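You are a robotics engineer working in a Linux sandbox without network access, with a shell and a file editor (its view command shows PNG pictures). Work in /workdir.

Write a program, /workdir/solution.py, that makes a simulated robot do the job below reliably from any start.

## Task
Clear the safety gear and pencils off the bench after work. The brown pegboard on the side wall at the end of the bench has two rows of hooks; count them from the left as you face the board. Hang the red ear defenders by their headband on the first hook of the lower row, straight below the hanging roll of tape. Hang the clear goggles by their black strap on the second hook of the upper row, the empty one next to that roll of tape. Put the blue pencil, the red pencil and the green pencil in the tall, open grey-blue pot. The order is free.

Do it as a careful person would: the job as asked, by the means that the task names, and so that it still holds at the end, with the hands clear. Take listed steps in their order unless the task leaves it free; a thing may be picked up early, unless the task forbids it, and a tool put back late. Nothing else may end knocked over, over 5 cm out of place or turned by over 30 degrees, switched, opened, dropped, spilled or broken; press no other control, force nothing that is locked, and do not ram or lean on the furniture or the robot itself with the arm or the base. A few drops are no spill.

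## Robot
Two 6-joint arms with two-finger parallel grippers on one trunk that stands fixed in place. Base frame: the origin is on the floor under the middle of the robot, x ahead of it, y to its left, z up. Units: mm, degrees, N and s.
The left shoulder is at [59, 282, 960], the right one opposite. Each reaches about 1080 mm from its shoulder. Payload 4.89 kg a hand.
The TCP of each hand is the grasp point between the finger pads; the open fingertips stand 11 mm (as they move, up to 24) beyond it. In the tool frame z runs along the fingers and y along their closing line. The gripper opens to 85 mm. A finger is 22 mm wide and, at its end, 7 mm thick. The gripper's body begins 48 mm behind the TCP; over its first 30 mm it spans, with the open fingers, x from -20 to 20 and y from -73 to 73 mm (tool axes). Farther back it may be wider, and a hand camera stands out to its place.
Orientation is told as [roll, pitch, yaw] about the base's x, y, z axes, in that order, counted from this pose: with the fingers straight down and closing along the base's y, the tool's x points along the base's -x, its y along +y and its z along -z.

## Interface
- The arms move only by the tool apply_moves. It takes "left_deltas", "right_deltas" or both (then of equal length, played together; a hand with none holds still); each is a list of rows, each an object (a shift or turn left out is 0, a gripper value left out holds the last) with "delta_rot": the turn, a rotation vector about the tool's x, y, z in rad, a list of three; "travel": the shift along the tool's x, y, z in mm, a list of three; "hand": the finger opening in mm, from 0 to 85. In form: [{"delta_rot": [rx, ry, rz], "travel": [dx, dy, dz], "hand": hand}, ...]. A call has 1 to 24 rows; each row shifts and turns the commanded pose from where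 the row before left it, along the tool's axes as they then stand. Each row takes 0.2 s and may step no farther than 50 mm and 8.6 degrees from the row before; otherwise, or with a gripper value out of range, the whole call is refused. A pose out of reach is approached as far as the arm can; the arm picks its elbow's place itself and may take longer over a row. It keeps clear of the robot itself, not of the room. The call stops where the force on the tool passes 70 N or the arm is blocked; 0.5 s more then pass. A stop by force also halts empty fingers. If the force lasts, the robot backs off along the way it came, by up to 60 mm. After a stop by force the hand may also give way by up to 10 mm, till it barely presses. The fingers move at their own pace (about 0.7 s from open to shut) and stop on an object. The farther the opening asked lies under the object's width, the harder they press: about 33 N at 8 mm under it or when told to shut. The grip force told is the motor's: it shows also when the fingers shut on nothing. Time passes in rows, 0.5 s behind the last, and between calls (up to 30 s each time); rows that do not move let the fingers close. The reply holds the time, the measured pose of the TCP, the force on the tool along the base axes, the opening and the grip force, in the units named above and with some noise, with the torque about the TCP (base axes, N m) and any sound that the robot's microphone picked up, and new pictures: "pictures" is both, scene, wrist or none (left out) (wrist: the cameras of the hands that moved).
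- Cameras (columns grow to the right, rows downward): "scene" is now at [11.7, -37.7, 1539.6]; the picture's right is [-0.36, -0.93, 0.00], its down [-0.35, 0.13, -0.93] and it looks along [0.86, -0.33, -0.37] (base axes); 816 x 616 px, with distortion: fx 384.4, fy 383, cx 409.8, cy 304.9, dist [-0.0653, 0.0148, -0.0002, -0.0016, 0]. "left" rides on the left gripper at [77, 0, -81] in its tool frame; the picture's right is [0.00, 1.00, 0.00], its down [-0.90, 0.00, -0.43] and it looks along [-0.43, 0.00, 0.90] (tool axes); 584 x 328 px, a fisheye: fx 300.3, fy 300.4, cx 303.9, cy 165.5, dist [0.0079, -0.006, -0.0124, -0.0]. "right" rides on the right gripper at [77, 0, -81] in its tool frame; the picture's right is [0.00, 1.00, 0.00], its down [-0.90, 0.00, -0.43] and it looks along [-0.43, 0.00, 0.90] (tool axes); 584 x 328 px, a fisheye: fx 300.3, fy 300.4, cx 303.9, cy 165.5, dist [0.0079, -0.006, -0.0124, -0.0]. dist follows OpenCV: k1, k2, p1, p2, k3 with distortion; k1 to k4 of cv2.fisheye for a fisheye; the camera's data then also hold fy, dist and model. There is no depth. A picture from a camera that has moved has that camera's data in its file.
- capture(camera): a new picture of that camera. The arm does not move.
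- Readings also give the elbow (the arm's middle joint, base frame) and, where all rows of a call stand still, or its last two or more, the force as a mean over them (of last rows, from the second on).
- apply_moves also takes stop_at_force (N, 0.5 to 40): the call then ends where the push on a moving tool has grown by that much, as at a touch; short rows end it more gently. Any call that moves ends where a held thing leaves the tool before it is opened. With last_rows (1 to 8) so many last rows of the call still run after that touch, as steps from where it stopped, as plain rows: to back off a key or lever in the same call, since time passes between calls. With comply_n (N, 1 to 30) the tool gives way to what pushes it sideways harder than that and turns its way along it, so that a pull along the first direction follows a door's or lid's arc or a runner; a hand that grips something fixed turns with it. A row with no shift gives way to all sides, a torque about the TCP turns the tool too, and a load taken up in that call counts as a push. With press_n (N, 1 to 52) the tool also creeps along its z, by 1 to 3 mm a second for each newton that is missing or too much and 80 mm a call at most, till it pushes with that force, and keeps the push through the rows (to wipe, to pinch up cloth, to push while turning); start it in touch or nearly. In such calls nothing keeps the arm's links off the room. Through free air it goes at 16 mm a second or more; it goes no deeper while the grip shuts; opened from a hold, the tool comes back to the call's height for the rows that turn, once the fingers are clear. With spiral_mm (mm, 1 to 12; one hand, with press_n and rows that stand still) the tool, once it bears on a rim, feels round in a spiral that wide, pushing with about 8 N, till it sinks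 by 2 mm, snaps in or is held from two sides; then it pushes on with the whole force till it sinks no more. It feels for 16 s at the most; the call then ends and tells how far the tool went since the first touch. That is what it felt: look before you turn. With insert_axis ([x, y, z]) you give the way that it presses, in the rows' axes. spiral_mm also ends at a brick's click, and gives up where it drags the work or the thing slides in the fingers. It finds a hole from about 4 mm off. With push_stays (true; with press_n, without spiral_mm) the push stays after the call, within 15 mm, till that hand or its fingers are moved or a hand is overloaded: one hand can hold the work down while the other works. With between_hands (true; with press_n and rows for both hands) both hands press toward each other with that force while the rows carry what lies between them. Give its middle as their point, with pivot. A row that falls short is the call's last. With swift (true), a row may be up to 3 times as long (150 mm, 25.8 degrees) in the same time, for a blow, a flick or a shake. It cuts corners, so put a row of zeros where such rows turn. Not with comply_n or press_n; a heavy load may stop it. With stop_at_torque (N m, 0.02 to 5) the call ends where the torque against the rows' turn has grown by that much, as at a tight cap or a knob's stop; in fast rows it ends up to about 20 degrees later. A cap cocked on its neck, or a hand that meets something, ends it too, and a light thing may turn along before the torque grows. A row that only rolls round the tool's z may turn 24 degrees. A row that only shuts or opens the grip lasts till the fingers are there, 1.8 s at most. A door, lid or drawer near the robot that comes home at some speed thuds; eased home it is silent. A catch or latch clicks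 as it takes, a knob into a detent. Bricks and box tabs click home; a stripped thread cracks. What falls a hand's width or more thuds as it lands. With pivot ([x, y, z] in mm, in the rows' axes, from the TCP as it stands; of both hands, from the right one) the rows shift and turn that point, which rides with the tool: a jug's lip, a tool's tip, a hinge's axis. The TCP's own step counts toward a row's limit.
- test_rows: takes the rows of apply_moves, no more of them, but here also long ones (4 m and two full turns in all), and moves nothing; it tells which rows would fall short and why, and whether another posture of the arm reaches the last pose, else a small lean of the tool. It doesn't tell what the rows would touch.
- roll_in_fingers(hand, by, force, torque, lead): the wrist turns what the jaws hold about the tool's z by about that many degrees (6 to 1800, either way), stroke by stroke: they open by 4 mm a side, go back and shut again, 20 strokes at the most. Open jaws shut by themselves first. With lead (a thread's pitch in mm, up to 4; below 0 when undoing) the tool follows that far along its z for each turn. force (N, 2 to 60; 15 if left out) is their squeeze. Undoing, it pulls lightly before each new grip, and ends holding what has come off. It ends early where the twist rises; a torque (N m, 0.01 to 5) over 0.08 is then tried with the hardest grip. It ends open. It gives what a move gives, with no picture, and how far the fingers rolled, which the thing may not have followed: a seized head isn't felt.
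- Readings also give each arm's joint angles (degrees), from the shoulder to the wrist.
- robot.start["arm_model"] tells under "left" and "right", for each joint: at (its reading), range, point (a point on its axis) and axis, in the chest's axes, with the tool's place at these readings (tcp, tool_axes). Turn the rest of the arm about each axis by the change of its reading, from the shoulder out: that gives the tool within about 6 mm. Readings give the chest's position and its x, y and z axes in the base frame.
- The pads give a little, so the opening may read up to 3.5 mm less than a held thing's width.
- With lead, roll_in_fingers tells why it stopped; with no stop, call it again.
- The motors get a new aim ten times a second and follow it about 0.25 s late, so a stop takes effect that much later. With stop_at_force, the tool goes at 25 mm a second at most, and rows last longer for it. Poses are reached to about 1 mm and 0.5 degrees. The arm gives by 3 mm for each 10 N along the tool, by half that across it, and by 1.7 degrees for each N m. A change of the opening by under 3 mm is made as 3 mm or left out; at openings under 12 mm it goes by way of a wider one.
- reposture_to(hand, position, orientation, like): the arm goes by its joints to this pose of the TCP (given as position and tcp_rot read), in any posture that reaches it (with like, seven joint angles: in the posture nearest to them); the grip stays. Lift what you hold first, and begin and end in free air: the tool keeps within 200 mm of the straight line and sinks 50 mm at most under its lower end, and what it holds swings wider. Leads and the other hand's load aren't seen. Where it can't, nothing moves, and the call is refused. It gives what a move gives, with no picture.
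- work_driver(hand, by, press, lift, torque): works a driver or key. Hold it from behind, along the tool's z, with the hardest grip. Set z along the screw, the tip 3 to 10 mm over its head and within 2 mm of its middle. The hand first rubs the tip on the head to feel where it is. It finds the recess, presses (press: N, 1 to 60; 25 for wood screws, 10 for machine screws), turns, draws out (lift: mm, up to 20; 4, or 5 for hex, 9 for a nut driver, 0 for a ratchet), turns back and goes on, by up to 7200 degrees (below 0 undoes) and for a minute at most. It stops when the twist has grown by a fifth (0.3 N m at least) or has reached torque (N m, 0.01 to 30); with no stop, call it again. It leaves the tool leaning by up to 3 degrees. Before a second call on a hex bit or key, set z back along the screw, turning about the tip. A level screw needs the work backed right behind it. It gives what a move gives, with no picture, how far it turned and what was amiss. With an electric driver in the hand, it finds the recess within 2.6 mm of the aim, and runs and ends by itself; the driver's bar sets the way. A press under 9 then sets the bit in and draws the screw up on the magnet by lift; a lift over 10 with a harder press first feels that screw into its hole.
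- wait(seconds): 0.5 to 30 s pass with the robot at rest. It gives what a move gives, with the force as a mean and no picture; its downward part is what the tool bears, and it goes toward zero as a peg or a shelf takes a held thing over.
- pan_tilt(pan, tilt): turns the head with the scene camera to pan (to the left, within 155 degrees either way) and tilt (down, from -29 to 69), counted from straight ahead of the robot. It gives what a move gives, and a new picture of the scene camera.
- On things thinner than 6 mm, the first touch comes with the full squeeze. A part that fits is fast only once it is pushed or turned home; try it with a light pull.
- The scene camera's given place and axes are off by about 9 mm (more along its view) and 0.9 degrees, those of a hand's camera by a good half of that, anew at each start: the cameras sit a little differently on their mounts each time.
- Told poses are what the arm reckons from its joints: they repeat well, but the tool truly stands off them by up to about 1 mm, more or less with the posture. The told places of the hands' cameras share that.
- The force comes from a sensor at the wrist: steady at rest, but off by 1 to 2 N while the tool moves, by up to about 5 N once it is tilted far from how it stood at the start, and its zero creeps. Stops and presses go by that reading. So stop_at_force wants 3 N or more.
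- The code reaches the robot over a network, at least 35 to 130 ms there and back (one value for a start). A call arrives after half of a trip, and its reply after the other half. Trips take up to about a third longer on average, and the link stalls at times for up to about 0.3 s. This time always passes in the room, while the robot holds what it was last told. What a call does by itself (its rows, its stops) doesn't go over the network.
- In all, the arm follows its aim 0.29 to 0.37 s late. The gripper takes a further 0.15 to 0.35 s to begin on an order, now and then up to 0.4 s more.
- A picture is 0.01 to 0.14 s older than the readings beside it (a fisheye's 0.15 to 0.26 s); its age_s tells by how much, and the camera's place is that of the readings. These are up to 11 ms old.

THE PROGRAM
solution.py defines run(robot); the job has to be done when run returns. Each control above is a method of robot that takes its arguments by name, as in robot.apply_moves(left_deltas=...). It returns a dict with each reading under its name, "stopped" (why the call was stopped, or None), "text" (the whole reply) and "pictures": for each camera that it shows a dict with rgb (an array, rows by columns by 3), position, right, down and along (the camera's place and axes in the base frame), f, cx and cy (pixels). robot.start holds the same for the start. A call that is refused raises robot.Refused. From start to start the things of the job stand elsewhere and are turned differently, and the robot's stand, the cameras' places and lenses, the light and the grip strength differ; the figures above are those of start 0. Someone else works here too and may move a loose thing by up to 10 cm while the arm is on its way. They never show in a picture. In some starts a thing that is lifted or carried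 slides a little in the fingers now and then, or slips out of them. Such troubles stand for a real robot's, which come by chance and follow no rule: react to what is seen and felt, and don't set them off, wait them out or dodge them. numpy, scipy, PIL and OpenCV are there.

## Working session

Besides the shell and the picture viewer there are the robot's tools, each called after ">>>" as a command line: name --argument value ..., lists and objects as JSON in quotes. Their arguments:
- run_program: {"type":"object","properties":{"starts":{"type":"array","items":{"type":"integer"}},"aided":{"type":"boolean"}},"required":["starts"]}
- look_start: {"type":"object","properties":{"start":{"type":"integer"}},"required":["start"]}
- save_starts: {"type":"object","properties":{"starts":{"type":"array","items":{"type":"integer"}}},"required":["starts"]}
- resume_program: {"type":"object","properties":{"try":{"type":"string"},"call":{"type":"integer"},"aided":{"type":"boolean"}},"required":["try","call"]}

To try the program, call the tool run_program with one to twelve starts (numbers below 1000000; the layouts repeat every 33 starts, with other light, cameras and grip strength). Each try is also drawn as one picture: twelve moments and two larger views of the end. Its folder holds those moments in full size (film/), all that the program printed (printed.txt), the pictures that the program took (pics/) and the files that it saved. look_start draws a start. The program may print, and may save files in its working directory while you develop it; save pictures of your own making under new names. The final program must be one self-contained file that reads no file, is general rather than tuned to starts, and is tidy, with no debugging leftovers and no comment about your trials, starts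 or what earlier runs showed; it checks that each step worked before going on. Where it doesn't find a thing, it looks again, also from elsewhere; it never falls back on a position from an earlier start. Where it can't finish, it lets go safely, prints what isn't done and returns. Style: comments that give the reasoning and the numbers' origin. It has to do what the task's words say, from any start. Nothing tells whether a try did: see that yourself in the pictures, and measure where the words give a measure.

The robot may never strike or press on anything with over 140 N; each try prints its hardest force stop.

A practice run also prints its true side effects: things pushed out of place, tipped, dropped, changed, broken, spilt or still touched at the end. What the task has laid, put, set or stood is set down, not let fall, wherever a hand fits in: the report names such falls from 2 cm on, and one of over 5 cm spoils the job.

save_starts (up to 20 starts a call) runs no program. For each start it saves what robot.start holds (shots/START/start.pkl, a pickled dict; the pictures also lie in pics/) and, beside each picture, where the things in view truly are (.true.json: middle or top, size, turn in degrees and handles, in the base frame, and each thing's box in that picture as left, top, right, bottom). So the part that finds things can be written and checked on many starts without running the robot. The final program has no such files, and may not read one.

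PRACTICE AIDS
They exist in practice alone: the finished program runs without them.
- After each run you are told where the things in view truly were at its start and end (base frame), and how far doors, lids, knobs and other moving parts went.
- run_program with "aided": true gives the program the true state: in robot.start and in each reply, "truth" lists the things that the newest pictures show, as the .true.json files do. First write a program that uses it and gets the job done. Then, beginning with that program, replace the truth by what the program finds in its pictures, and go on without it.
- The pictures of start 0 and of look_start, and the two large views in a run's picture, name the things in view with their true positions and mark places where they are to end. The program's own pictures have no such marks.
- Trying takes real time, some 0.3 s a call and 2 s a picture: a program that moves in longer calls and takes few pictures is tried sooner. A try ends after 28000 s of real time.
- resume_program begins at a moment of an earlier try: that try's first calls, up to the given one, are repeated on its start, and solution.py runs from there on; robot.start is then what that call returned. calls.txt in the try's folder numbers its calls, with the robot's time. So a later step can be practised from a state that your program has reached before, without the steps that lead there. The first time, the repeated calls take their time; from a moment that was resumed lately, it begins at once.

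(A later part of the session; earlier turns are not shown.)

```bash
cd /workdir && cat src/g_job.py
```

```text
# ---------------------------------------------------------------- the job

def tightness(gap):
    """The cost of passing this close; the hand's and the map's errors add up to about 4 mm."""
    return np.inf if gap < 4 else (max(0.0, 15 - gap) / 7) ** 2


def cheapest(options, what):
    """The option, a tuple that begins with its cost, that costs least."""
    best = min(options, key=lambda option: option[0], default=[np.inf])
    if best[0] == np.inf:
        raise Failed(f"no clear way {what}")
    return best


class Job:
    TRIES = 5
    EMPTY = 2.5    # shut on nothing the fingers read 0; on the thinnest thing, the strap, over 5
    # The loop's way onto its hook, as (added yaw, lift, out): before the board, before the tip,
    # over the seat, and as far down as the hook is felt for. A lift of 34 clears the tip by 18.
    HANG_WAY = (15, 34, 200), (4, 34, 125), (0, 34, Hook.SEAT), (0, -14, Hook.SEAT)

    def __init__(self, robot):
        self.arms = self.right, self.left = Arm(robot, "right"), Arm(robot, "left")
        # The lower row's first hook has two prongs, the upper row's second has one.
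        self.hooks = {ear_defenders(): Hook((-10.5, 10.5)), goggles(): Hook((0,))}
        self.pot, self.pencils = Pot(), [Pencil(colour) for colour in ("blue", "red", "green")]
        self.room = Room(self.arms, [*self.hooks, self.pot, *self.pencils])
        self.todo = [*self.hooks, *self.pencils]
        self.holding = None    # arm, thing and the tool's pose at the grip, while a thing is held

    # ---- looking

    def park(self, arm):
        """Out of the other arm's way, over the floor in front of the bench."""
        place = Pose(arm.mirror @ [380, -430, 1250], DOWN)
        if arm.pose.gap(place)[0] > 10:
            self.room.travel(arm, place)

    def looks(self, arm, opening, cameras):
        """Yields views from those of the cameras (eye, along, top) that the arm can get to."""
        if abs(arm.opening - opening) > 3:
            arm.grip(opening)
        for camera in cameras:
            try:
                way = self.room.way(arm, aim_camera(*camera))
            except Failed:
                continue
            arm.follow(way, 45)
            yield arm.look()

    def views(self, arm, opening, cameras):
        views = list(self.looks(arm, opening, cameras))
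        if len(views) < 2:
            raise Failed(f"the {arm.side} arm finds too few places to look from")
        return views

    def sweep(self, arm, ys, x=490, pitch=-52):
        """Views of the bench from 450 mm over it. Their zigzag gives level edges parallax too."""
        self.park(self.room.other(arm))
        return self.views(arm, 0, [([x, y, 1300] + 35 * (-1) ** i * heading(0, pitch + 90), heading(0, pitch), -X)
                                   for i, y in enumerate(ys)])

    def half_sweep(self, arm, **where):
        """Views of the arm's half of the bench, and the corners of the part that they show."""
        ys = np.arange(-500, -40, 90) if arm is self.right else np.arange(460, -90, -90)
        return self.sweep(arm, ys, **where), (520, ys.min() - 175), (980, ys.max() + 130)

    def survey(self):
        room = self.room
        for arm in self.arms:
            arm.mount = calibrate(self.views(arm, 85, [(arm.mirror @ eye, heading(0, -85), -X)
                                                       for eye in ([600, -240, 1250], [560, -420, 1250])]))
        halves = {arm: self.half_sweep(arm) for arm in (self.left, self.right)}
        points = np.vstack([stereo_points(views) for views, _, _ in halves.values()])
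        room.bench = bench_height(points)
        room.front = np.percentile(points[np.abs(points[:, 2] - room.bench) < 4, 0], 5)
        print("   bench", round(room.bench, 1), round(room.front))
        for thing in room.things:
            # The gear is likelier at the pegboard's end of the bench, the rest in its middle.
            for arm in self.arms[::1 if thing in self.hooks else -1]:
                views, low, high = halves[arm]
                if thing.find(views, room.bench, low, high):
                    break
        room.fixed = standing_obstacles(points, room.bench,
                                        [t.pose(t.points) for t in room.things if t.pose is not None])
        if self.pot.pose is not None:
            self.pot.taken = cKDTree(room.fixed)

    def locate(self, thing):
        """Finds a thing on the bench: round its last place, else anywhere, else from steeper views."""
        bench = self.room.bench
        if thing.pose is not None:
            middle = thing.pose(thing.points.mean(0))
            views = self.sweep(self.right if middle[1] < -60 else self.left, middle[1] + np.array([-120, -40, 40, 120]))
            if thing.find(views, bench, middle[:2] - 230, middle[:2] + 230):
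                return
        for where, arm in itertools.product(({}, dict(x=620, pitch=-72)), self.arms):
            views, low, high = self.half_sweep(arm, **where)
            if thing.find(views, bench, low, high):
                return
        thing.pose = None
        raise Failed(f"the {thing.name} cannot be found on the bench")

    def board_cameras(self, middle):
        """Places 250 mm round a point before the board, far enough apart to give its depth. For
        the squarer ones the hand is rolled, or the wrist would fold too far."""
        into = self.room.board.R[:, 1]
        square = np.degrees(np.arctan2(into[1], into[0]))
        return [(middle - 250 * heading(square + a, e), heading(square + a, e + 6), top)
                for a, e, top in ((21, 10, -Z), (36, 24, -Z), (10, 40, X - Z), (1, 24, X - Z), (11, -4, X - Z))]

    def find_hooks(self):
        """Finds the hooks still wanted from the roll of tape, then measures them from close by."""
        self.park(self.left)
        far = self.views(self.right, 85, [(np.array(eye), heading(-55, 10), -Z)
                                          for eye in ((380, -390, 1480), (450, -400, 1560), (520, -420, 1490))])
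        board = self.room.board = find_board(far)
        tape = find_tape(far, board)
        # Straight below the tape, and the next to its right; the tape's middle is 40 mm under its row.
        windows = ((-15, 0, -280), (15, 0, -90)), ((90, 0, 15), (270, 0, 60))
        for (gear, hook), (low, high) in zip(self.hooks.items(), windows):
            if hook.pose is None:
                hook.find(far, board, tape + low, tape + high, 3)
                near = self.views(self.right, 85, self.board_cameras(hook.pose(-40 * Y)))
                rough = board.inverse()(hook.pose.p)
                score = hook.find(near, board, rough - [14, 10, 14], rough + [14, 10, 14], 2)
                print("   hook", gear.name, round(score, 2), hook.pose.p.round(1), len(near), board(rough).round(1))
                if score < 0.25:
                    hook.pose = None

    def hangs(self, gear):
        """Whether the gear is seen hanging on its hook, from one of up to three places."""
        hook = self.hooks[gear]
        views = self.looks(self.right, 85, self.board_cameras(hook.pose([0, -100, -40])))
        return any(gear.hangs_on(hook, view) for view in itertools.islice(views, 3))

    def watch_pot(self, watcher):
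        """Finds the pot with the free hand's camera, which stays square to the plane in which a
        pencil goes in."""
        for _ in range(2):
            foot = self.pot.pose.p
            eyes = [foot + distance * watcher.mirror @ heading(-azimuth) + 330 * Z
                    for azimuth in (130, 145, 115, 160) for distance in (340, 400)]
            views = self.looks(watcher, 85, [(eye, foot + 200 * Z - eye, -Z) for eye in eyes])
            if any(self.pot.refit([view]) for view in itertools.islice(views, 3)):
                if np.linalg.norm(self.pot.pose.p - foot) < 30:
                    return
        raise Failed("the pot is not seen")

    def in_pot(self, arm, pencils):
        """Those of the pencils that a look into the pot shows there."""
        self.park(self.room.other(arm))
        foot = self.pot.pose.p
        views = self.views(arm, 85, [(foot + [-150, y, 340], [150, -y, -290], -X) for y in (-50, 50)])
        if not self.pot.refit(views):
            raise Failed("the pot is not seen")
        return [p for p in pencils if any(p.stands_in(self.pot, view) for view in views)]

    # ---- planning

    def way_in(self, thing, tool, back):
        """The tool that far back on its way to a thing: along the fingers, or to a pencil plumb."""
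        return tool.backed(back) if thing in self.hooks else tool.shifted(back * Z)

    def reach_cost(self, tree, arm, thing, grip, opening):
        """How near to the joints' limits and to the neighbours the way to this grip is."""
        poses = [self.way_in(thing, thing.pose * grip, back) for back in (0, 25, 70, 140)]
        cost = arm.strain(poses) + abs(poses[0].p - arm.base)[1] / 400
        if cost == np.inf:
            return cost
        return cost + tightness(min(hand_gap(thing.body, grip, opening),
                                    *(self.room.gap(tree, arm, pose, opening) for pose in poses)))

    def hang_plan(self, gear, held):
        """(cost, yaw): turning the loop a little on the hook spares the wrist its fold."""
        def cost(yaw):
            hook = self.hooks[gear]
            poses = [gear.hanging(hook, yaw + more, lift, out) * held.inverse() for more, lift, out in self.HANG_WAY]
            hung = gear.hanging(hook, yaw)
            gap = min(hand_gap(hook.points(), hung * held.inverse(), 28) - Hook.WIRE,
                      -(hook.pose.inverse() * hung)(gear.points)[:, 1].max())
            return self.right.strain(poses + [poses[-1].backed(55)]) + tightness(gap) + (yaw / 15) ** 2

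        return min((cost(yaw), yaw) for yaw in range(0, 26, 4))

    def grip_plan(self, thing):
        """(cost, arm, grip in the thing's frame, opening) of the best grip; cost inf if none."""
        best = np.inf, None, None, None
        for arm in [self.right] if thing in self.hooks else self.arms:
            tree = self.room.obstacles(arm, thing, alone=True)
            for grip, opening, cost in sorted(thing.grips(), key=lambda option: option[2]):
                if cost < best[0]:
                    cost += self.reach_cost(tree, arm, thing, grip, opening)
                if cost < best[0] and thing in self.hooks:
                    cost += self.hang_plan(thing, grip.inverse())[0]
                if cost < best[0]:
                    best = cost, arm, grip, opening
        return best

    def rake_plan(self, pencil, length):
        """(cost, arm, tool pose in the pencil's frame, shift): draws it into the most open place."""
        options = []
        for arm in self.arms:
            tree = self.room.obstacles(arm, pencil, alone=True)
            for rake, way, cost in pencil.rakes():
                shift = length * pencil.pose.R @ way
                drawn = pencil.pose(pencil.points) + shift
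                if drawn[:, 0].min() > self.room.front + 20:
                    cost += tightness(self.room.gap(tree, arm, (pencil.pose * rake).shifted(shift), 0))
                    cost += (max(0, 70 - tree.query(drawn)[0].mean()) / 15) ** 2
                    options.append((cost + self.reach_cost(tree, arm, pencil, rake, 0), arm, rake, shift))
        return cheapest(options, f"to the {pencil.name}")

    def pot_plan(self, arm, pencil, held, avoid=()):
        """(cost, azimuth of the hand at the pot). Those in avoid have been blocked before."""
        tree, options = self.room.obstacles(arm, pencil), []
        for off in range(-75, 76, 15):
            azimuth = (50 + off) * arm.mirror[1, 1]
            poses = [self.at_pot(pencil, held, azimuth, height) for height in (180, 90, Pot.FLOOR)]
            # The fingers are meant to pass the rim closely; only the rest of the room counts here.
            gap = min(self.room.gap(tree, arm, pose.shifted(25 * Z), 20) for pose in poses)
            options.append((arm.strain(poses) + tightness(gap) + (off / 60) ** 2
                            + sum(5 * (abs(azimuth - a) < 20) for a in avoid), azimuth))
        return cheapest(options, "into the pot")

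    def at_pot(self, pencil, held, azimuth, height):
        """The tool pose with the pencil's foot at this height over the pot's foot.

        The pencil goes in tilted by 18 degrees, nearly as it will lean, so that it hardly falls
        when let go. Its foot passes the rim in the middle. Each has its own lane, 12 mm apart.
        """
        lane = (12, -12, 0)[sum(p not in self.todo for p in self.pencils) % 3]
        foot = (self.pot.pose.p + height * Z + lane * heading(azimuth + 90)
                - np.interp(height, [Pot.FLOOR, 180], [22, 0]) * heading(azimuth))
        return pencil.upright(held, foot, azimuth, 18)

    # ---- handling

    def reach(self, arm, thing, grip, opening):
        """Brings the fingers to the grip, looking at the thing twice on the way. At a pencil they
        go on till they feel the bench. Returns how much higher than meant they ended."""
        self.park(self.room.other(arm))
        arm.grip(opening)
        planned = thing.pose * grip
        self.room.travel(arm, self.way_in(thing, planned, 140))
        for back in (55, 8):
            if not thing.refit([arm.look()]) or np.any(np.greater((thing.pose * grip).gap(planned), (10, 7))):
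                raise Failed(f"the {thing.name} is not where it was")
            if arm.follow([self.way_in(thing, thing.pose * grip, back)], 8, touch=4):
                raise Failed(f"something is in the way to the {thing.name}")
        tool = thing.pose * grip
        if arm.follow([self.way_in(thing, tool, 0 if thing in self.hooks else -7)], 1.5, touch=3):
            arm.follow([arm.pose.shifted(0.6 * Z)])
        print("   reach", thing.name, arm.side, (arm.pose.p - tool.p).round(1), grip.p.round(), opening)
        return arm.pose.p[2] - tool.p[2]

    def pick(self, thing):
        """Grips the thing and lifts it; returns the arm and the thing's pose in the tool frame."""
        _, arm, grip, opening = cheapest([self.grip_plan(thing)], f"to the {thing.name}")
        if self.reach(arm, thing, grip, opening) > 4.5:
            raise Failed(f"a finger has come down on something at the {thing.name}")
        arm.grip(0)
        print("   width", arm.opening)
        if not self.EMPTY < arm.opening < 14:
            raise Failed(f"the grip has missed the {thing.name}")
        self.holding = arm, thing, arm.pose
        held = arm.pose.inverse() * thing.pose
        arm.follow([arm.pose.shifted(20 * Z), arm.pose.shifted(90 * Z)], 10)
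        return arm, held

    def draw_out(self, pencil):
        """Draws a pencil away from a neighbour that leaves the hand no room; the gripper's body
        needs 66 mm to each side."""
        _, arm, rake, shift = self.rake_plan(pencil, 60)
        self.reach(arm, pencil, rake, 0)
        arm.follow([arm.pose.shifted(shift)], 4, touch=10)
        arm.follow([arm.pose.shifted(120 * Z)], 20)
        self.locate(pencil)

    def let_go(self, arm, opening):
        if arm.opening < self.EMPTY:
            raise Failed("the hand is empty")
        arm.grip(opening)
        self.holding = None

    def hang(self, gear):
        hook = self.hooks[gear]
        if hook.pose is None:
            self.find_hooks()
        if hook.pose is None:
            raise Failed("its hook is not seen")
        arm, held = self.pick(gear)
        held = gear.held_fit(arm.look(), held)
        _, yaw = cheapest([self.hang_plan(gear, held)], "to the hook")

        def tool(more, lift, out):
            return gear.hanging(hook, yaw + more, lift, out) * held.inverse()

        self.room.travel(arm, tool(*self.HANG_WAY[0]), gear, held)
        # The loop may slide between the pads at any time, so it is looked at before each stage.
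        for stage in self.HANG_WAY[1:3]:
            held = gear.held_fit(arm.look(), held)
            if arm.follow([tool(*stage)], 8, touch=6):
                # Within 10 mm of its place the loop is over the stem, and has only met the board.
                if arm.pose.gap(tool(*self.HANG_WAY[2]))[0] > 10:
                    hook.pose = None
                    raise Failed("the loop has met something on its way over the hook")
                arm.follow([arm.pose.backed(3)])
        held = gear.held_fit(arm.look(), held)
        drop = arm.pose.p[2] - tool(0, 0, Hook.SEAT).p[2]
        seat = arm.pose.shifted(-drop * Z)
        borne = arm.follow([seat.shifted(10 * Z)], 5, touch=4) or arm.follow([seat.shifted(-14 * Z)], 1.5, touch=4)
        print("   borne", borne, round(arm.pose.p[2] - seat.p[2], 1), yaw, (seat.p - tool(0, 0, Hook.SEAT).p).round(1))
        if not borne or arm.pose.p[2] > seat.p[2] + 10:
            hook.pose = None
            raise Failed("the hook is not felt under the loop")
        self.let_go(arm, 28)
        arm.follow([arm.pose.backed(55)], 6, touch=8)
        arm.follow([tool(15, 0, 200)], 20)
        if not self.hangs(gear):
            raise Failed("not seen on the hook")
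        gear.pose = gear.hanging(hook, yaw)

    def stand(self, pencil):
        for _ in range(3):
            if self.grip_plan(pencil)[0] < np.inf:
                break
            self.draw_out(pencil)
        arm, held = self.pick(pencil)
        watcher, blocked = self.room.other(arm), []
        for _ in range(4):
            self.watch_pot(watcher)
            _, azimuth = self.pot_plan(arm, pencil, held, blocked)
            self.room.travel(arm, self.at_pot(pencil, held, azimuth, 185), pencil, held)
            view, planned = watcher.look(), self.pot.pose
            if not self.pot.refit([view]) or self.pot.pose.gap(planned)[0] > 12:
                continue
            held = pencil.held_fit(view, arm.pose, held)
            arm.follow([self.at_pot(pencil, held, azimuth, 180)], 15)
            felt = (arm.follow([self.at_pot(pencil, held, azimuth, 30)], 8, touch=4)
                    or arm.follow([self.at_pot(pencil, held, azimuth, -10)], 2, touch=3))
            foot = arm.pose(pencil.ends(held)[1]) - self.pot.pose.p
            print("   felt", felt, foot.round(1), azimuth)
            if felt and foot[2] < Pot.FLOOR + 15:
                break
            blocked.append(azimuth)
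            arm.follow([self.at_pot(pencil, held, azimuth, 185)], 15)
        else:
            raise Failed("the pencil does not reach the pot's floor")
        self.let_go(arm, 20)
        arm.follow([arm.pose.shifted(50 * Z - 40 * heading(azimuth))], 12, touch=6)
        if not self.in_pot(arm, [pencil]):
            raise Failed("not seen in the pot")
        pencil.pose = None

    def recover(self):
        """Lays a held thing back where it was taken from, and gets both hands into free air."""
        for arm in self.arms:
            arm.play([{}] * 3)    # fingers that have lost their load need a moment to shut
            self.back_off(arm)
        if self.holding:
            arm, thing, tool = self.holding
            if arm.opening > self.EMPTY:
                self.park(self.room.other(arm))
                self.room.travel(arm, tool.shifted(90 * Z), thing, tool.inverse() * thing.pose)
                arm.follow([tool.shifted(-8 * Z)], 4, touch=4)
                arm.grip(26)
                self.holding = None
                self.back_off(arm)
        self.holding = None

    def back_off(self, arm):
        """Leaves the bench or the pot upward, the pegboard by lifting off the hook and drawing back."""
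        board = self.room.board
        if board is not None and board.inverse()(arm.pose.p)[1] > -150:
            arm.follow([arm.pose.shifted(25 * Z)], 8, touch=8)
            arm.follow([Pose(arm.pose.p - 130 * board.R[:, 1], turn(Z, 15) @ arm.pose.R)], 10, touch=8)
        elif arm.pose.p[2] < self.room.bench + 100:
            if not self.holding and arm.opening < 16:
                arm.grip(20)
            arm.follow([arm.pose.backed(40), arm.pose.backed(40).shifted(90 * Z)], 15)

    def clear_away(self, thing):
        for attempt in range(self.TRIES):
            try:
                if attempt or thing.pose is None:
                    self.locate(thing)
                if thing in self.hooks:
                    self.hang(thing)
                else:
                    if self.pot.pose is None:
                        self.locate(self.pot)
                    self.stand(thing)
                self.todo.remove(thing)
                return
            except Failed as failure:
                print(f"{thing.name}: {failure}")
                self.recover()

    def work(self):
        self.survey()
        for gear in self.hooks:
            self.clear_away(gear)
        waiting = list(self.pencils)
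        while waiting:
            # The one with the most room first: taking it makes room for its neighbours.
            waiting.sort(key=lambda p: np.inf if p.pose is None else self.grip_plan(p)[0])
            self.clear_away(waiting.pop(0))
        for arm in self.arms:
            self.park(arm)


def run(robot):
    job = Job(robot)
    try:
        job.work()
    except (Failed, robot.Refused) as failure:
        print("Stopped:", failure)
    print("Not done: " + ", ".join(thing.name for thing in job.todo) if job.todo else "All done.")
```

```bash
cd /workdir && cat dev/wrap.py dev/env.py dev/tr.py dev/plan.py dev/sheet.py; cat tab.py; ls runs | tail -30
```

```text
_run=run
def run(robot):
    import pickle,builtins,sys,traceback
    global print
    log=open('log.txt','w'); rec={}; n=[0]
    def print(*a):
        s=' '.join(map(str,a)); log.write(f'[{n[0]}] '+s.split('; the commanded')[0]+'\n'); log.flush()
        if not s.startswith('   '): builtins.print(f'[{n[0]}]',s[:150])
    class P:
        start=robot.start; Refused=robot.Refused
        def __getattr__(s,k):
            def f(**kw):
                r=getattr(robot,k)(**kw); n[0]+=1
                st=[x.name for x in traceback.extract_stack()[:-1] if x.filename==__file__ or 'solution' in x.filename]
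                rec[n[0]]=dict({a:b for a,b in r.items() if a!='pictures'},kw=kw,stack=st)
                return r
            return f
    look=Arm.look
    def look2(self):
        v=look(self); rec[n[0]]['view']=(self.side,self.mount,self.pose.p,self.pose.R,self.opening); return v
    Arm.look=look2
    sv=Job.survey
    def sv2(self):
        sv(self); np.save('fixed.npy',self.room.fixed.astype(np.float32))
    Job.survey=sv2
    for cls,name in((Gear,'held_fit'),(Gear,'refit'),(Gear,'hangs_on'),(Pencil,'held_fit'),(Pencil,'refit')):
        def wrap(fn,name):
            def g(self,*a):
                pk=lambda x:(x.p,x.R) if isinstance(x,Pose) else (x.pose.p,x.pose.R) if isinstance(x,Hook) else None
                d=rec[n[0]].setdefault('fit',dict(name=self.name,fn=name,pose=pk(self.pose),args=[pk(x) for x in a]))
                r=fn(self,*a); d['out']=pk(r); d['after']=pk(self.pose); return r
            return g
        setattr(cls,name,wrap(getattr(cls,name),name))
    try: _run(P())
    finally: pickle.dump(rec,open('rec.pkl','wb'))
import glob,pickle,json,time,sys
for f in sorted(glob.glob('/workdir/src/*.py')): exec(compile(open(f).read(),f,'exec'))
def tool_of(r,side): return Pose(r[side+'_position'],Rotation.from_euler('xyz',r[side+'_tcp_rot'],degrees=True).as_matrix()@DOWN)
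def mkview(r,side,mount=np.zeros(6)):
    if side=='scene': return View(r['pictures'][side])
    return View(r['pictures'][side],mount,tool_of(r,side),r[side+'_grip_width'])
def truth(s):
    T={}
    for c in ['scene','left','right']:
        for t in json.load(open(f'/workdir/shots/{s%33}/pics/000_{c}.true.json'))['things']: T[(t['name'],tuple(t.get('centre',t.get('top'))))]=t
    return list(T.values())
def dataset(path):
    D=pickle.load(open(path+'/data.pkl','rb')); M={}
    for side,k in(('right','calR'),('left','calL')): M[side]=calibrate([mkview(r,side) for r in D[k]])
    V={}
    for k,rs in D.items():
        side=list(rs[0]['pictures'])[0]; V[k]=[mkview(r,side,M.get(side)) for r in rs]
    return V,M
def drawcloud(P,k=1.):
    P=P[np.argsort(P[:,2])]; im=np.zeros((int(620*k),int(1400*k),3),np.uint8); col=cv2.applyColorMap(np.clip((P[:,2]-845)*1.2,0,255).astype(np.uint8),cv2.COLORMAP_TURBO)[:,0]
    u=((650-P[:,1])*k).astype(int); v=((1130-P[:,0])*k).astype(int); ok=(u>=0)&(v>=0)&(u<im.shape[1]-1)&(v<im.shape[0]-1)
    for a in(0,1):
        for b in(0,1): im[v[ok]+a,u[ok]+b]=col[ok]
    return im
def picview(path,mount=np.zeros(6),opening=0):
    j=json.load(open(path+'.json')); j['rgb']=cv2.imread(path+'.png')[...,::-1]
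    v=View(j); tool=v.told*HAND_CAMERA.inverse()
    return View(j,mount,tool,opening)
def overlay(v,pts,k=1.5,col=(0,255,0),im=None):
    if im is None: im=cv2.resize(v.rgb[...,::-1].astype(np.uint8),None,fx=k,fy=k,interpolation=cv2.INTER_CUBIC)
    for p in v.project(np.reshape(pts,(-1,3))): cv2.circle(im,tuple(((p+.5)*k-.5).round().astype(int).tolist()),1,col,-1)
    return im
def sheet(ims,cols,out='/workdir/pics/s.png'):
    ims=list(ims)
    while len(ims)%cols: ims.append(ims[0]*0)
    cv2.imwrite(out,np.vstack([np.hstack(ims[i:i+cols]) for i in range(0,len(ims),cols)]))
_R={}
def recs(run):
    if run not in _R:
        R=pickle.load(open(f'/workdir/runs/{run}/rec.pkl','rb')); pics=sorted(p[:-4] for p in glob.glob(f'/workdir/runs/{run}/pics/*.png') if '/000_' not in p)
        pics.sort(key=lambda p:int(p.split('/')[-1].split('_')[0]))
        for n,p in zip([n for n in R if 'view' in R[n]],pics): R[n]['pic']=p
        _R[run]=R
    return _R[run]
def looks(run,within=''): return [n for n,r in recs(run).items() if 'view' in r and within in ' '.join(r['stack'])]
def recview(run,n):
    r=recs(run)[n]; side,mount,p,Rm,op=r['view']; path=r['pic']; assert path.endswith(side)
    j=json.load(open(path+'.json')); j['rgb']=cv2.imread(path+'.png')[...,::-1]
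    return View(j,mount,Pose(p,Rm),op)
def label(im,t): cv2.putText(im,str(t),(4,16),0,.55,(0,255,255),1); return im
exec(open('/workdir/dev/env.py').read())
run,name=sys.argv[1:3]; a,b=map(int,sys.argv[3:5]); R=recs(run); side=sys.argv[5] if len(sys.argv)>5 else 'right'
for n in range(a,b+1):
    r=R[n]; t=[(x['centre'],x['yaw'],x.get('tilt')) for x in r.get('truth',[]) if name in x['name']] if 'view' in r else ''
    print(n,'>'.join(x for x in r['stack'][3:-1] if x not in('play','follow','f','look2','<genexpr>','clear_away'))[-32:],np.round(r[side+'_position']).astype(int),r[side+'_grip_width'],r[side+'_wrist_force'],'STOP' if r['stopped'] else '',t)
exec(open('/workdir/dev/env.py').read())
class FR:
    def __init__(s,st): s.start=st
B=np.column_stack([-X,-Y,Z])
def shift(s):
    h=[t for t in truth(s) if 'top second' in t['name']][0]['top']; return np.array([h[0],h[1],0.])
def setup(s):
    st=pickle.load(open(f'/workdir/shots/{s}/start.pkl','rb')); J=Job(FR(st)); T=truth(s); get=lambda n:[t for t in T if n in t['name']]
    hk=np.array(get('top second')[0]['top'])+[0,-50,-7]
    J.room.bench=850; J.room.board=Pose(hk,B)
    for g,n,ap,h in zip(J.hooks,('ear','gogg'),(88,78),(hk+[177.8,0,-203.2],hk)):
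        t=get(n)[0]; g.pose=standing_at([*t['centre'][:2],850,t['yaw']+90])*Pose([ap,0,0],np.eye(3)); J.hooks[g].pose=Pose(h,B)
    J.pot.pose=standing_at([*get('pot')[0]['centre'][:2],850,0])
    for p,t in zip(J.pencils,get('pencil')): p.pose=standing_at([*t['centre'][:2],853.6,t['yaw']])*Pose([-87.5,0,0],np.eye(3))
    J.room.fixed=pickle.load(open('/workdir/dev/obst10.pkl','rb'))-shift(10)+shift(s)
    return J
def put(arm,pose): arm.pose=pose; arm.joints=arm.solve(pose)
if __name__=='__main__':
  for s in map(int,sys.argv[1:]) if sys.argv[1:] else range(33):
    J=setup(s); t0=time.time(); out=f'{s:2d}'; J.room.front=shift(s)[0]+50
    for a in J.arms: put(a,Pose(a.mirror@[380,-430,1250],DOWN)); a.opening=8
    for g in J.hooks:
        c,a,G,o=J.grip_plan(g)
        if G is None: out+=f' | {g.name} NONE'; continue
        hc,yaw=J.hang_plan(g,G.inverse()); out+=f' | {g.name[:3]} {c:.1f} yaw {yaw} y{G.p[1]:.0f}'
        try:
            w=J.room.way(J.right,(g.pose*G).backed(140)); put(J.right,(g.pose*G).shifted(90*Z))
            m,l,ou=J.HANG_WAY[0]; w2=J.room.way(J.right,g.hanging(J.hooks[g],yaw+m,l,ou)*G,g,G.inverse())
        except Failed as e: out+=' !!'+str(e)
        g.pose=None; put(J.right,Pose([380,-430,1250],DOWN))
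    W=list(J.pencils)
    while W:
        W.sort(key=lambda p:J.grip_plan(p)[0]); p=W.pop(0)
        c,a,G,o=J.grip_plan(p)
        if G is None:
            try: c,a,G,sh=J.rake_plan(p,60); out+=f' | RAKE {c:.1f} {G.p.round()} {sh.round()}'; p.pose=p.pose.shifted(sh); c,a,G,o=J.grip_plan(p)
            except Failed: pass
        if G is None: out+=' | pencil NONE'; continue
        try: pc,az=J.pot_plan(a,p,G.inverse())
        except Failed as e: pc,az=np.inf,0
        out+=f' | {a.side[0]} {c:.1f} x{G.p[0]:.0f} pot {pc:.1f}'; p.pose=None
    print(out,f'{time.time()-t0:.0f}s',flush=True)
import sys,cv2,numpy as np
out,cols,scale=sys.argv[1],int(sys.argv[2]),float(sys.argv[3])
ims=[]
for f in sys.argv[4:]:
    im=cv2.imread(f); im=cv2.resize(im,None,fx=scale,fy=scale,interpolation=cv2.INTER_CUBIC if scale>1 else cv2.INTER_AREA)
    cv2.putText(im,'/'.join(f.split('/')[-3::2]),(4,14),0,.45,(0,255,255),1); ims.append(im)
h=max(i.shape[0] for i in ims); w=max(i.shape[1] for i in ims)
ims=[cv2.copyMakeBorder(i,0,h-i.shape[0],0,w-i.shape[1],0) for i in ims]
while len(ims)%cols: ims.append(ims[0]*0)
cv2.imwrite(out,np.vstack([np.hstack(ims[i:i+cols]) for i in range(0,len(ims),cols)]))
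import json,glob,pickle
for s in range(33):
    T={}
    for c in ['scene','left','right']:
        for t in json.load(open(f'shots/{s}/pics/000_{c}.true.json'))['things']:
            T[(t['name'],tuple(t.get('centre',t.get('top'))))]=t
    st=pickle.load(open(f'shots/{s}/start.pkl','rb'))
    print('---',s,st['head pan, tilt'],st['left_position'],st['right_position'],st['chest position'])
    for k in sorted(T):
        t=T[k]
        print('   ',k[0],k[1],t['size'],t['yaw'],t.get('tilt'),t.get('foot_top_z'),t.get('handles',''))
002_start1
004_start0
005_start0
006_start10
006_start25
006_start27
006_start30
007_start0
008_start0
009_start0
010_start0
011_start0
012_start1
012_start2
013_start3
014_start14
014_start2
014_start20
014_start30
```

```bash
cd /workdir && for r in 014_start14 014_start20; do echo "=== $r"; cat runs/$r/log.txt; done
```

```text
=== 014_start14
[38]    bench 849.4 579
[38]    find ear defenders 0.95 0.49 True
[38]    find goggles 0.53 0.79 True
[38]    find pot 0.69 0.66 [750.2  40.1]
[38]    find blue pencil 0.29 620.0 39.0 90
[38]    aligned blue pencil 0.73 1.0 0
[38]    find red pencil 0.29 668.0 41.0 90
[38]    aligned red pencil 0.91 1.0 0
[38]    find green pencil 0.28 800.0 197.0 72
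[38]    aligned green pencil 0.5 1.0 -2
[55]    hook ear defenders 0.34 [ 675.6 -824.7 1444.9] 5 [ 678.5 -830.4 1445.1]
[65]    hook goggles 0.45 [ 500.5 -829.6 1649.5] 4 [ 499.8 -830.6 1650.4]
[70]    refit ear defenders 0.44 [0.6 2.9]
[72]    refit ear defenders 0.4 [0.8 0.3]
[74]    reach ear defenders right [-0.4 -0.4  0. ] [-24. -46.  29.] 30
[75]    width 10.4
[77]    held ear defenders 0.62 [9.6 5. ]
[83]    held ear defenders 0.64 [2.9 2.3]
[85]    held ear defenders 0.61 [0.8 0.7]
[87]    held ear defenders 0.57 [3.2 3.8]
[88]    stopped: stopped in row 6 (right hand): the force on the tool changed by as much as was asked
[88]    borne True 19.3 12 [-0.4  3.8  0. ]
[88] ear defenders: the hook is not felt under the loop
[99]    stopped: stopped in row 3 (right hand): the force on the tool changed by as much as was asked
[111]    find ear defenders 0.97 0.44 True
[128]    hook ear defenders 0.35 [ 678.8 -827.8 1445.8] 5 [ 678.9 -831.1 1445.5]
[133]    refit ear defenders 0.41 [4.3 1.2]
[135]    refit ear defenders 0.03 [10.2  1.6]
[135] ear defenders: the ear defenders is not where it was
[148]    find ear defenders 0.93 0.4 True
[153]    refit ear defenders 0.37 [4.8 0.8]
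[155]    refit ear defenders 0.36 [0.5 1. ]
[157]    reach ear defenders right [ 0.4  0.1 -0.1] [-24. -46.  29.] 30
[158]    width 10.4
[160]    held ear defenders 0.58 [9.1 4.4]
[166]    held ear defenders 0.65 [2.1 1.9]
[168]    held ear defenders 0.6 [2.4 1.4]
[170]    held ear defenders 0.6 [2.5 1.9]
[172]    stopped: stopped in row 7 (right hand): the force on the tool changed by as much as was asked
[172]    borne True 3.6 12 [-0.9  2.3  0. ]
[180]    hangs ear defenders 0.75
[184]    refit goggles 0.75 [4.5 1.3]
[186]    refit goggles 0.73 [0.4 0.2]
[188]    reach goggles right [-0.9 -0.4  0.4] [-23. -64.  29.] 30
[189]    width 5.5
[191]    held goggles 0.69 [0.6 1. ]
[195]    held goggles 0.71 [1.6 1.8]
[197]    held goggles 0.64 [2.8 1.9]
[199]    held goggles 0.65 [2.2 1.7]
[201]    stopped: stopped in row 10 (right hand): the force on the tool changed by as much as was asked
[201]    borne True 0.3 0 [-0.6  0.4  0. ]
[208]    hangs goggles 0.8
[212]    aligned blue pencil 0.69 1.0 2
[214]    aligned blue pencil 0.68 1.0 0
[216]    stopped: stopped in row 9 (right hand): the force on the tool changed by as much as was asked
[217]    reach blue pencil right [-0.3 -0.3  0.2] [13.  0. 21.] 22
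[218]    width 8.5
[222]    find pot 0.55 0.51 [750.4  39.8]
[226]    find pot 0.58 0.54 [748.7  38.7]
[226]    held blue pencil 0.4 [0. 0.]
[229]    stopped: stopped in row 15 (right hand): the force on the tool changed by as much as was asked
[229]    felt True [-22.8  -8.1   7.2] 50.0
[238]    find pot 0.76 0.66 [749.4  37.6]
[238]    in pot blue pencil 463 0.11
[244]    aligned red pencil 1.08 1.0 -1
[246]    aligned red pencil 1.11 1.0 0
[248]    stopped: stopped in row 8 (left hand): the force on the tool changed by as much as was asked
[249]    reach red pencil left [ 0.6 -0.   1. ] [148.  -0.  21.] 22
[250]    width 8.5
[254]    find pot 0.94 0.89 [747.   33.7]
[258]    find pot 0.94 0.88 [748.6  34.5]
[258]    held red pencil 0.4 [-1.  0.]
[261]    stopped: stopped in row 15 (left hand): the force on the tool changed by as much as was asked
[261]    felt True [-20.8   7.6   7.5] -50.0
[272]    find pot 0.63 0.62 [751.4  39.1]
[272]    in pot red pencil 541 -0.25
[276]    aligned green pencil 0.77 1.0 -1
[278]    aligned green pencil 0.75 1.0 0
[280]    stopped: stopped in row 6 (left hand): the force on the tool changed by as much as was asked
[281]    reach green pencil left [0.2 0.1 4.1] [55. -2. 21.] 0
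[292]    find green pencil 0.29 754.3884680591082 213.91936794687183 51
[292]    aligned green pencil 0.54 1.0 2
[296]    aligned green pencil 0.77 1.0 2
[298]    aligned green pencil 0.79 1.0 0
[300]    stopped: stopped in row 7 (left hand): the force on the tool changed by as much as was asked
[301]    reach green pencil left [ 0.4 -0.2  1.2] [13.  0. 21.] 22
[302]    width 8.5
[306]    find pot 0.9 0.85 [748.   32.5]
[309]    find pot 0.89 0.84 [748.3  32.4]
[309]    held green pencil 0.4 [0. 0.]
[312]    stopped: stopped in row 15 (left hand): the force on the tool changed by as much as was asked
[312]    felt True [-13.8  14.7   8.3] -50.0
[322]    find pot 0.61 0.57 [751.5  39. ]
[322]    in pot green pencil 497 -0.12
[323] All done.
=== 014_start20
[38]    bench 850.5 579
[38]    find ear defenders 0.97 0.45 True
[38]    find goggles 0.5 0.78 True
[38]    find pot 0.59 0.52 [774.    4.7]
[38]    find blue pencil 0.29 594.0 29.0 90
[38]    aligned blue pencil 0.69 1.0 0
[38]    find red pencil 0.29 736.0 123.0 132
[38]    aligned red pencil 0.83 1.0 2
[38]    find green pencil 0.29 814.0 197.0 96
[38]    aligned green pencil 0.53 1.0 1
[55]    hook ear defenders 0.34 [ 679.9 -824.6 1448.1] 5 [ 683.7 -830.4 1449.7]
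[65]    hook goggles 0.45 [ 502.2 -827.5 1651.5] 4 [ 502.7 -827.7 1654.3]
[69]    refit ear defenders 0.39 [2.3 1.3]
[71]    refit ear defenders 0.37 [0.1 0.1]
[73]    reach ear defenders right [0.6 0.2 0. ] [-24. -46.  29.] 30
[74]    width 10.4
[76]    held ear defenders 0.53 [7.2 6.6]
[80]    held ear defenders 0.63 [5.9 2.8]
[82]    held ear defenders 0.58 [0.5 0.3]
[84]    held ear defenders 0.56 [1.2 1.4]
[86]    stopped: stopped in row 5 (right hand): the force on the tool changed by as much as was asked
[86]    borne True 5.4 12 [0.6 0.5 0. ]
[94]    hangs ear defenders 0.72
[99]    refit goggles 0.62 [1.3 0.3]
[101]    refit goggles 0.68 [4.  2.7]
[103]    reach goggles right [0.3 0.  0.1] [-23. -64.  29.] 30
[104]    width 5.6
[106]    held goggles 0.61 [1.6 3.1]
[109]    held goggles 0.6 [4.3 3.7]
[111]    held goggles 0.58 [1.  0.2]
[113]    held goggles 0.44 [8.2 3.6]
[115]    stopped: stopped in row 9 (right hand): the force on the tool changed by as much as was asked
[115]    borne True 0.4 4 [-0.7  4.   0. ]
[122]    hangs goggles 0.76
[126]    aligned blue pencil 0.74 1.0 2
[128]    aligned blue pencil 0.76 1.0 0
[130]    stopped: stopped in row 9 (right hand): the force on the tool changed by as much as was asked
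[131]    reach blue pencil right [ 0.4  0.1 -0. ] [13.  0. 21.] 22
[132]    width 7.6
[136]    find pot 0.55 0.45 [775.6   8.2]
[140]    find pot 0.57 0.49 [774.8   7.9]
[140]    held blue pencil 0.4 [0. 0.]
[143]    stopped: stopped in row 15 (right hand): the force on the tool changed by as much as was asked
[143]    felt True [-22.7  -8.6   7.5] 50.0
[152]    find pot 0.64 0.59 [779.2   2.1]
[152]    in pot blue pencil 470 0.1
[159]    aligned red pencil 1.08 1.0 -7
[161]    aligned red pencil 1.09 1.0 0
[163]    stopped: stopped in row 9 (left hand): the force on the tool changed by as much as was asked
[164]    reach red pencil left [ 0.2 -0.1 -1. ] [148.  -0.  21.] 22
[165]    width 8.4
[168]    find pot 0.88 0.81 [778.8   1.1]
[172]    find pot 0.91 0.85 [778.6   1.5]
[172]    held red pencil 0.4 [2. 0.]
[175]    stopped: stopped in row 16 (left hand): the force on the tool changed by as much as was asked
[175]    felt True [-21.6   9.3   3.9] -50.0
[184]    find pot 0.63 0.43 [776.7  -1.2]
[184]    in pot red pencil 494 -0.33
[188]    aligned green pencil 0.72 1.0 1
[190]    aligned green pencil 0.76 1.0 -1
[192]    stopped: stopped in row 7 (left hand): the force on the tool changed by as much as was asked
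[193]    reach green pencil left [ 0.1 -0.3  3.4] [85. 11. 20.] 0
[204]    find green pencil 0.29 807.5037560039696 197.62342030899197 96
[204]    aligned green pencil 0.57 1.0 1
[208]    aligned green pencil 0.73 1.0 0
[210]    aligned green pencil 0.73 1.0 0
[212]    stopped: stopped in row 7 (left hand): the force on the tool changed by as much as was asked
[213]    reach green pencil left [0.7 0.4 2.8] [85.  3. 20.] 0
[224]    find green pencil 0.29 796.3001655526149 196.16929269358877 96
[224]    aligned green pencil 0.57 1.0 1
[228]    aligned green pencil 0.76 1.0 0
[230]    aligned green pencil 0.77 1.0 0
[232]    stopped: stopped in row 8 (left hand): the force on the tool changed by as much as was asked
[233]    reach green pencil left [-0.4 -0.1  1.6] [85. -2. 21.] 0
[244]    find green pencil 0.29 742.2257430628945 190.85501335487695 96
[244]    aligned green pencil 0.58 1.0 0
[248]    aligned green pencil 0.76 1.0 3
[250]    aligned green pencil 0.8 1.0 -1
[252]    stopped: stopped in row 9 (left hand): the force on the tool changed by as much as was asked
[253]    reach green pencil left [ 0.5 -0.2 -0.9] [13.  0. 20.] 22
[254]    width 8.4
[257]    find pot 0.9 0.82 [7.783e+02 1.000e-01]
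[260]    find pot 0.9 0.82 [7.782e+02 1.000e-01]
[260]    held green pencil 0.38 [-1. -2.]
[263]    stopped: stopped in row 15 (left hand): the force on the tool changed by as much as was asked
[263]    felt True [-13.2  16.6   5. ] -50.0
[272]    find pot 0.54 0.43 [7.798e+02 4.000e-01]
[272] green pencil: the pot is not seen
[283]    find green pencil 0.12 932.4995578733293 502.35731372892474 0
[297]    find green pencil 0.04 882.0 -205.0 75
[312]    find green pencil 0.13 980.0 503.0 0
[323]    find green pencil 0.09 884.0 -109.0 93
[334]    find green pencil 0.12 974.0 503.0 0
[334] green pencil: the green pencil cannot be found on the bench
[350]    find green pencil 0.05 886.0 -105.0 96
[365]    find green pencil 0.13 972.0 503.0 0
[376]    find green pencil 0.08 884.0 -101.0 96
[387]    find green pencil 0.13 990.0 503.0 0
[387] green pencil: the green pencil cannot be found on the bench
[403]    find green pencil 0.06 886.0 -99.0 99
[418]    find green pencil 0.12 972.0 503.0 0
[429]    find green pencil 0.09 884.0 -105.0 96
[440]    find green pencil 0.12 990.0 505.0 0
[440] green pencil: the green pencil cannot be found on the bench
[456]    find green pencil 0.05 886.0 -107.0 96
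[471]    find green pencil 0.13 972.0 503.0 0
[482]    find green pencil 0.09 884.0 -103.0 96
[493]    find green pencil 0.13 972.0 503.0 0
[493] green pencil: the green pencil cannot be found on the bench
[497] Not done: green pencil
```

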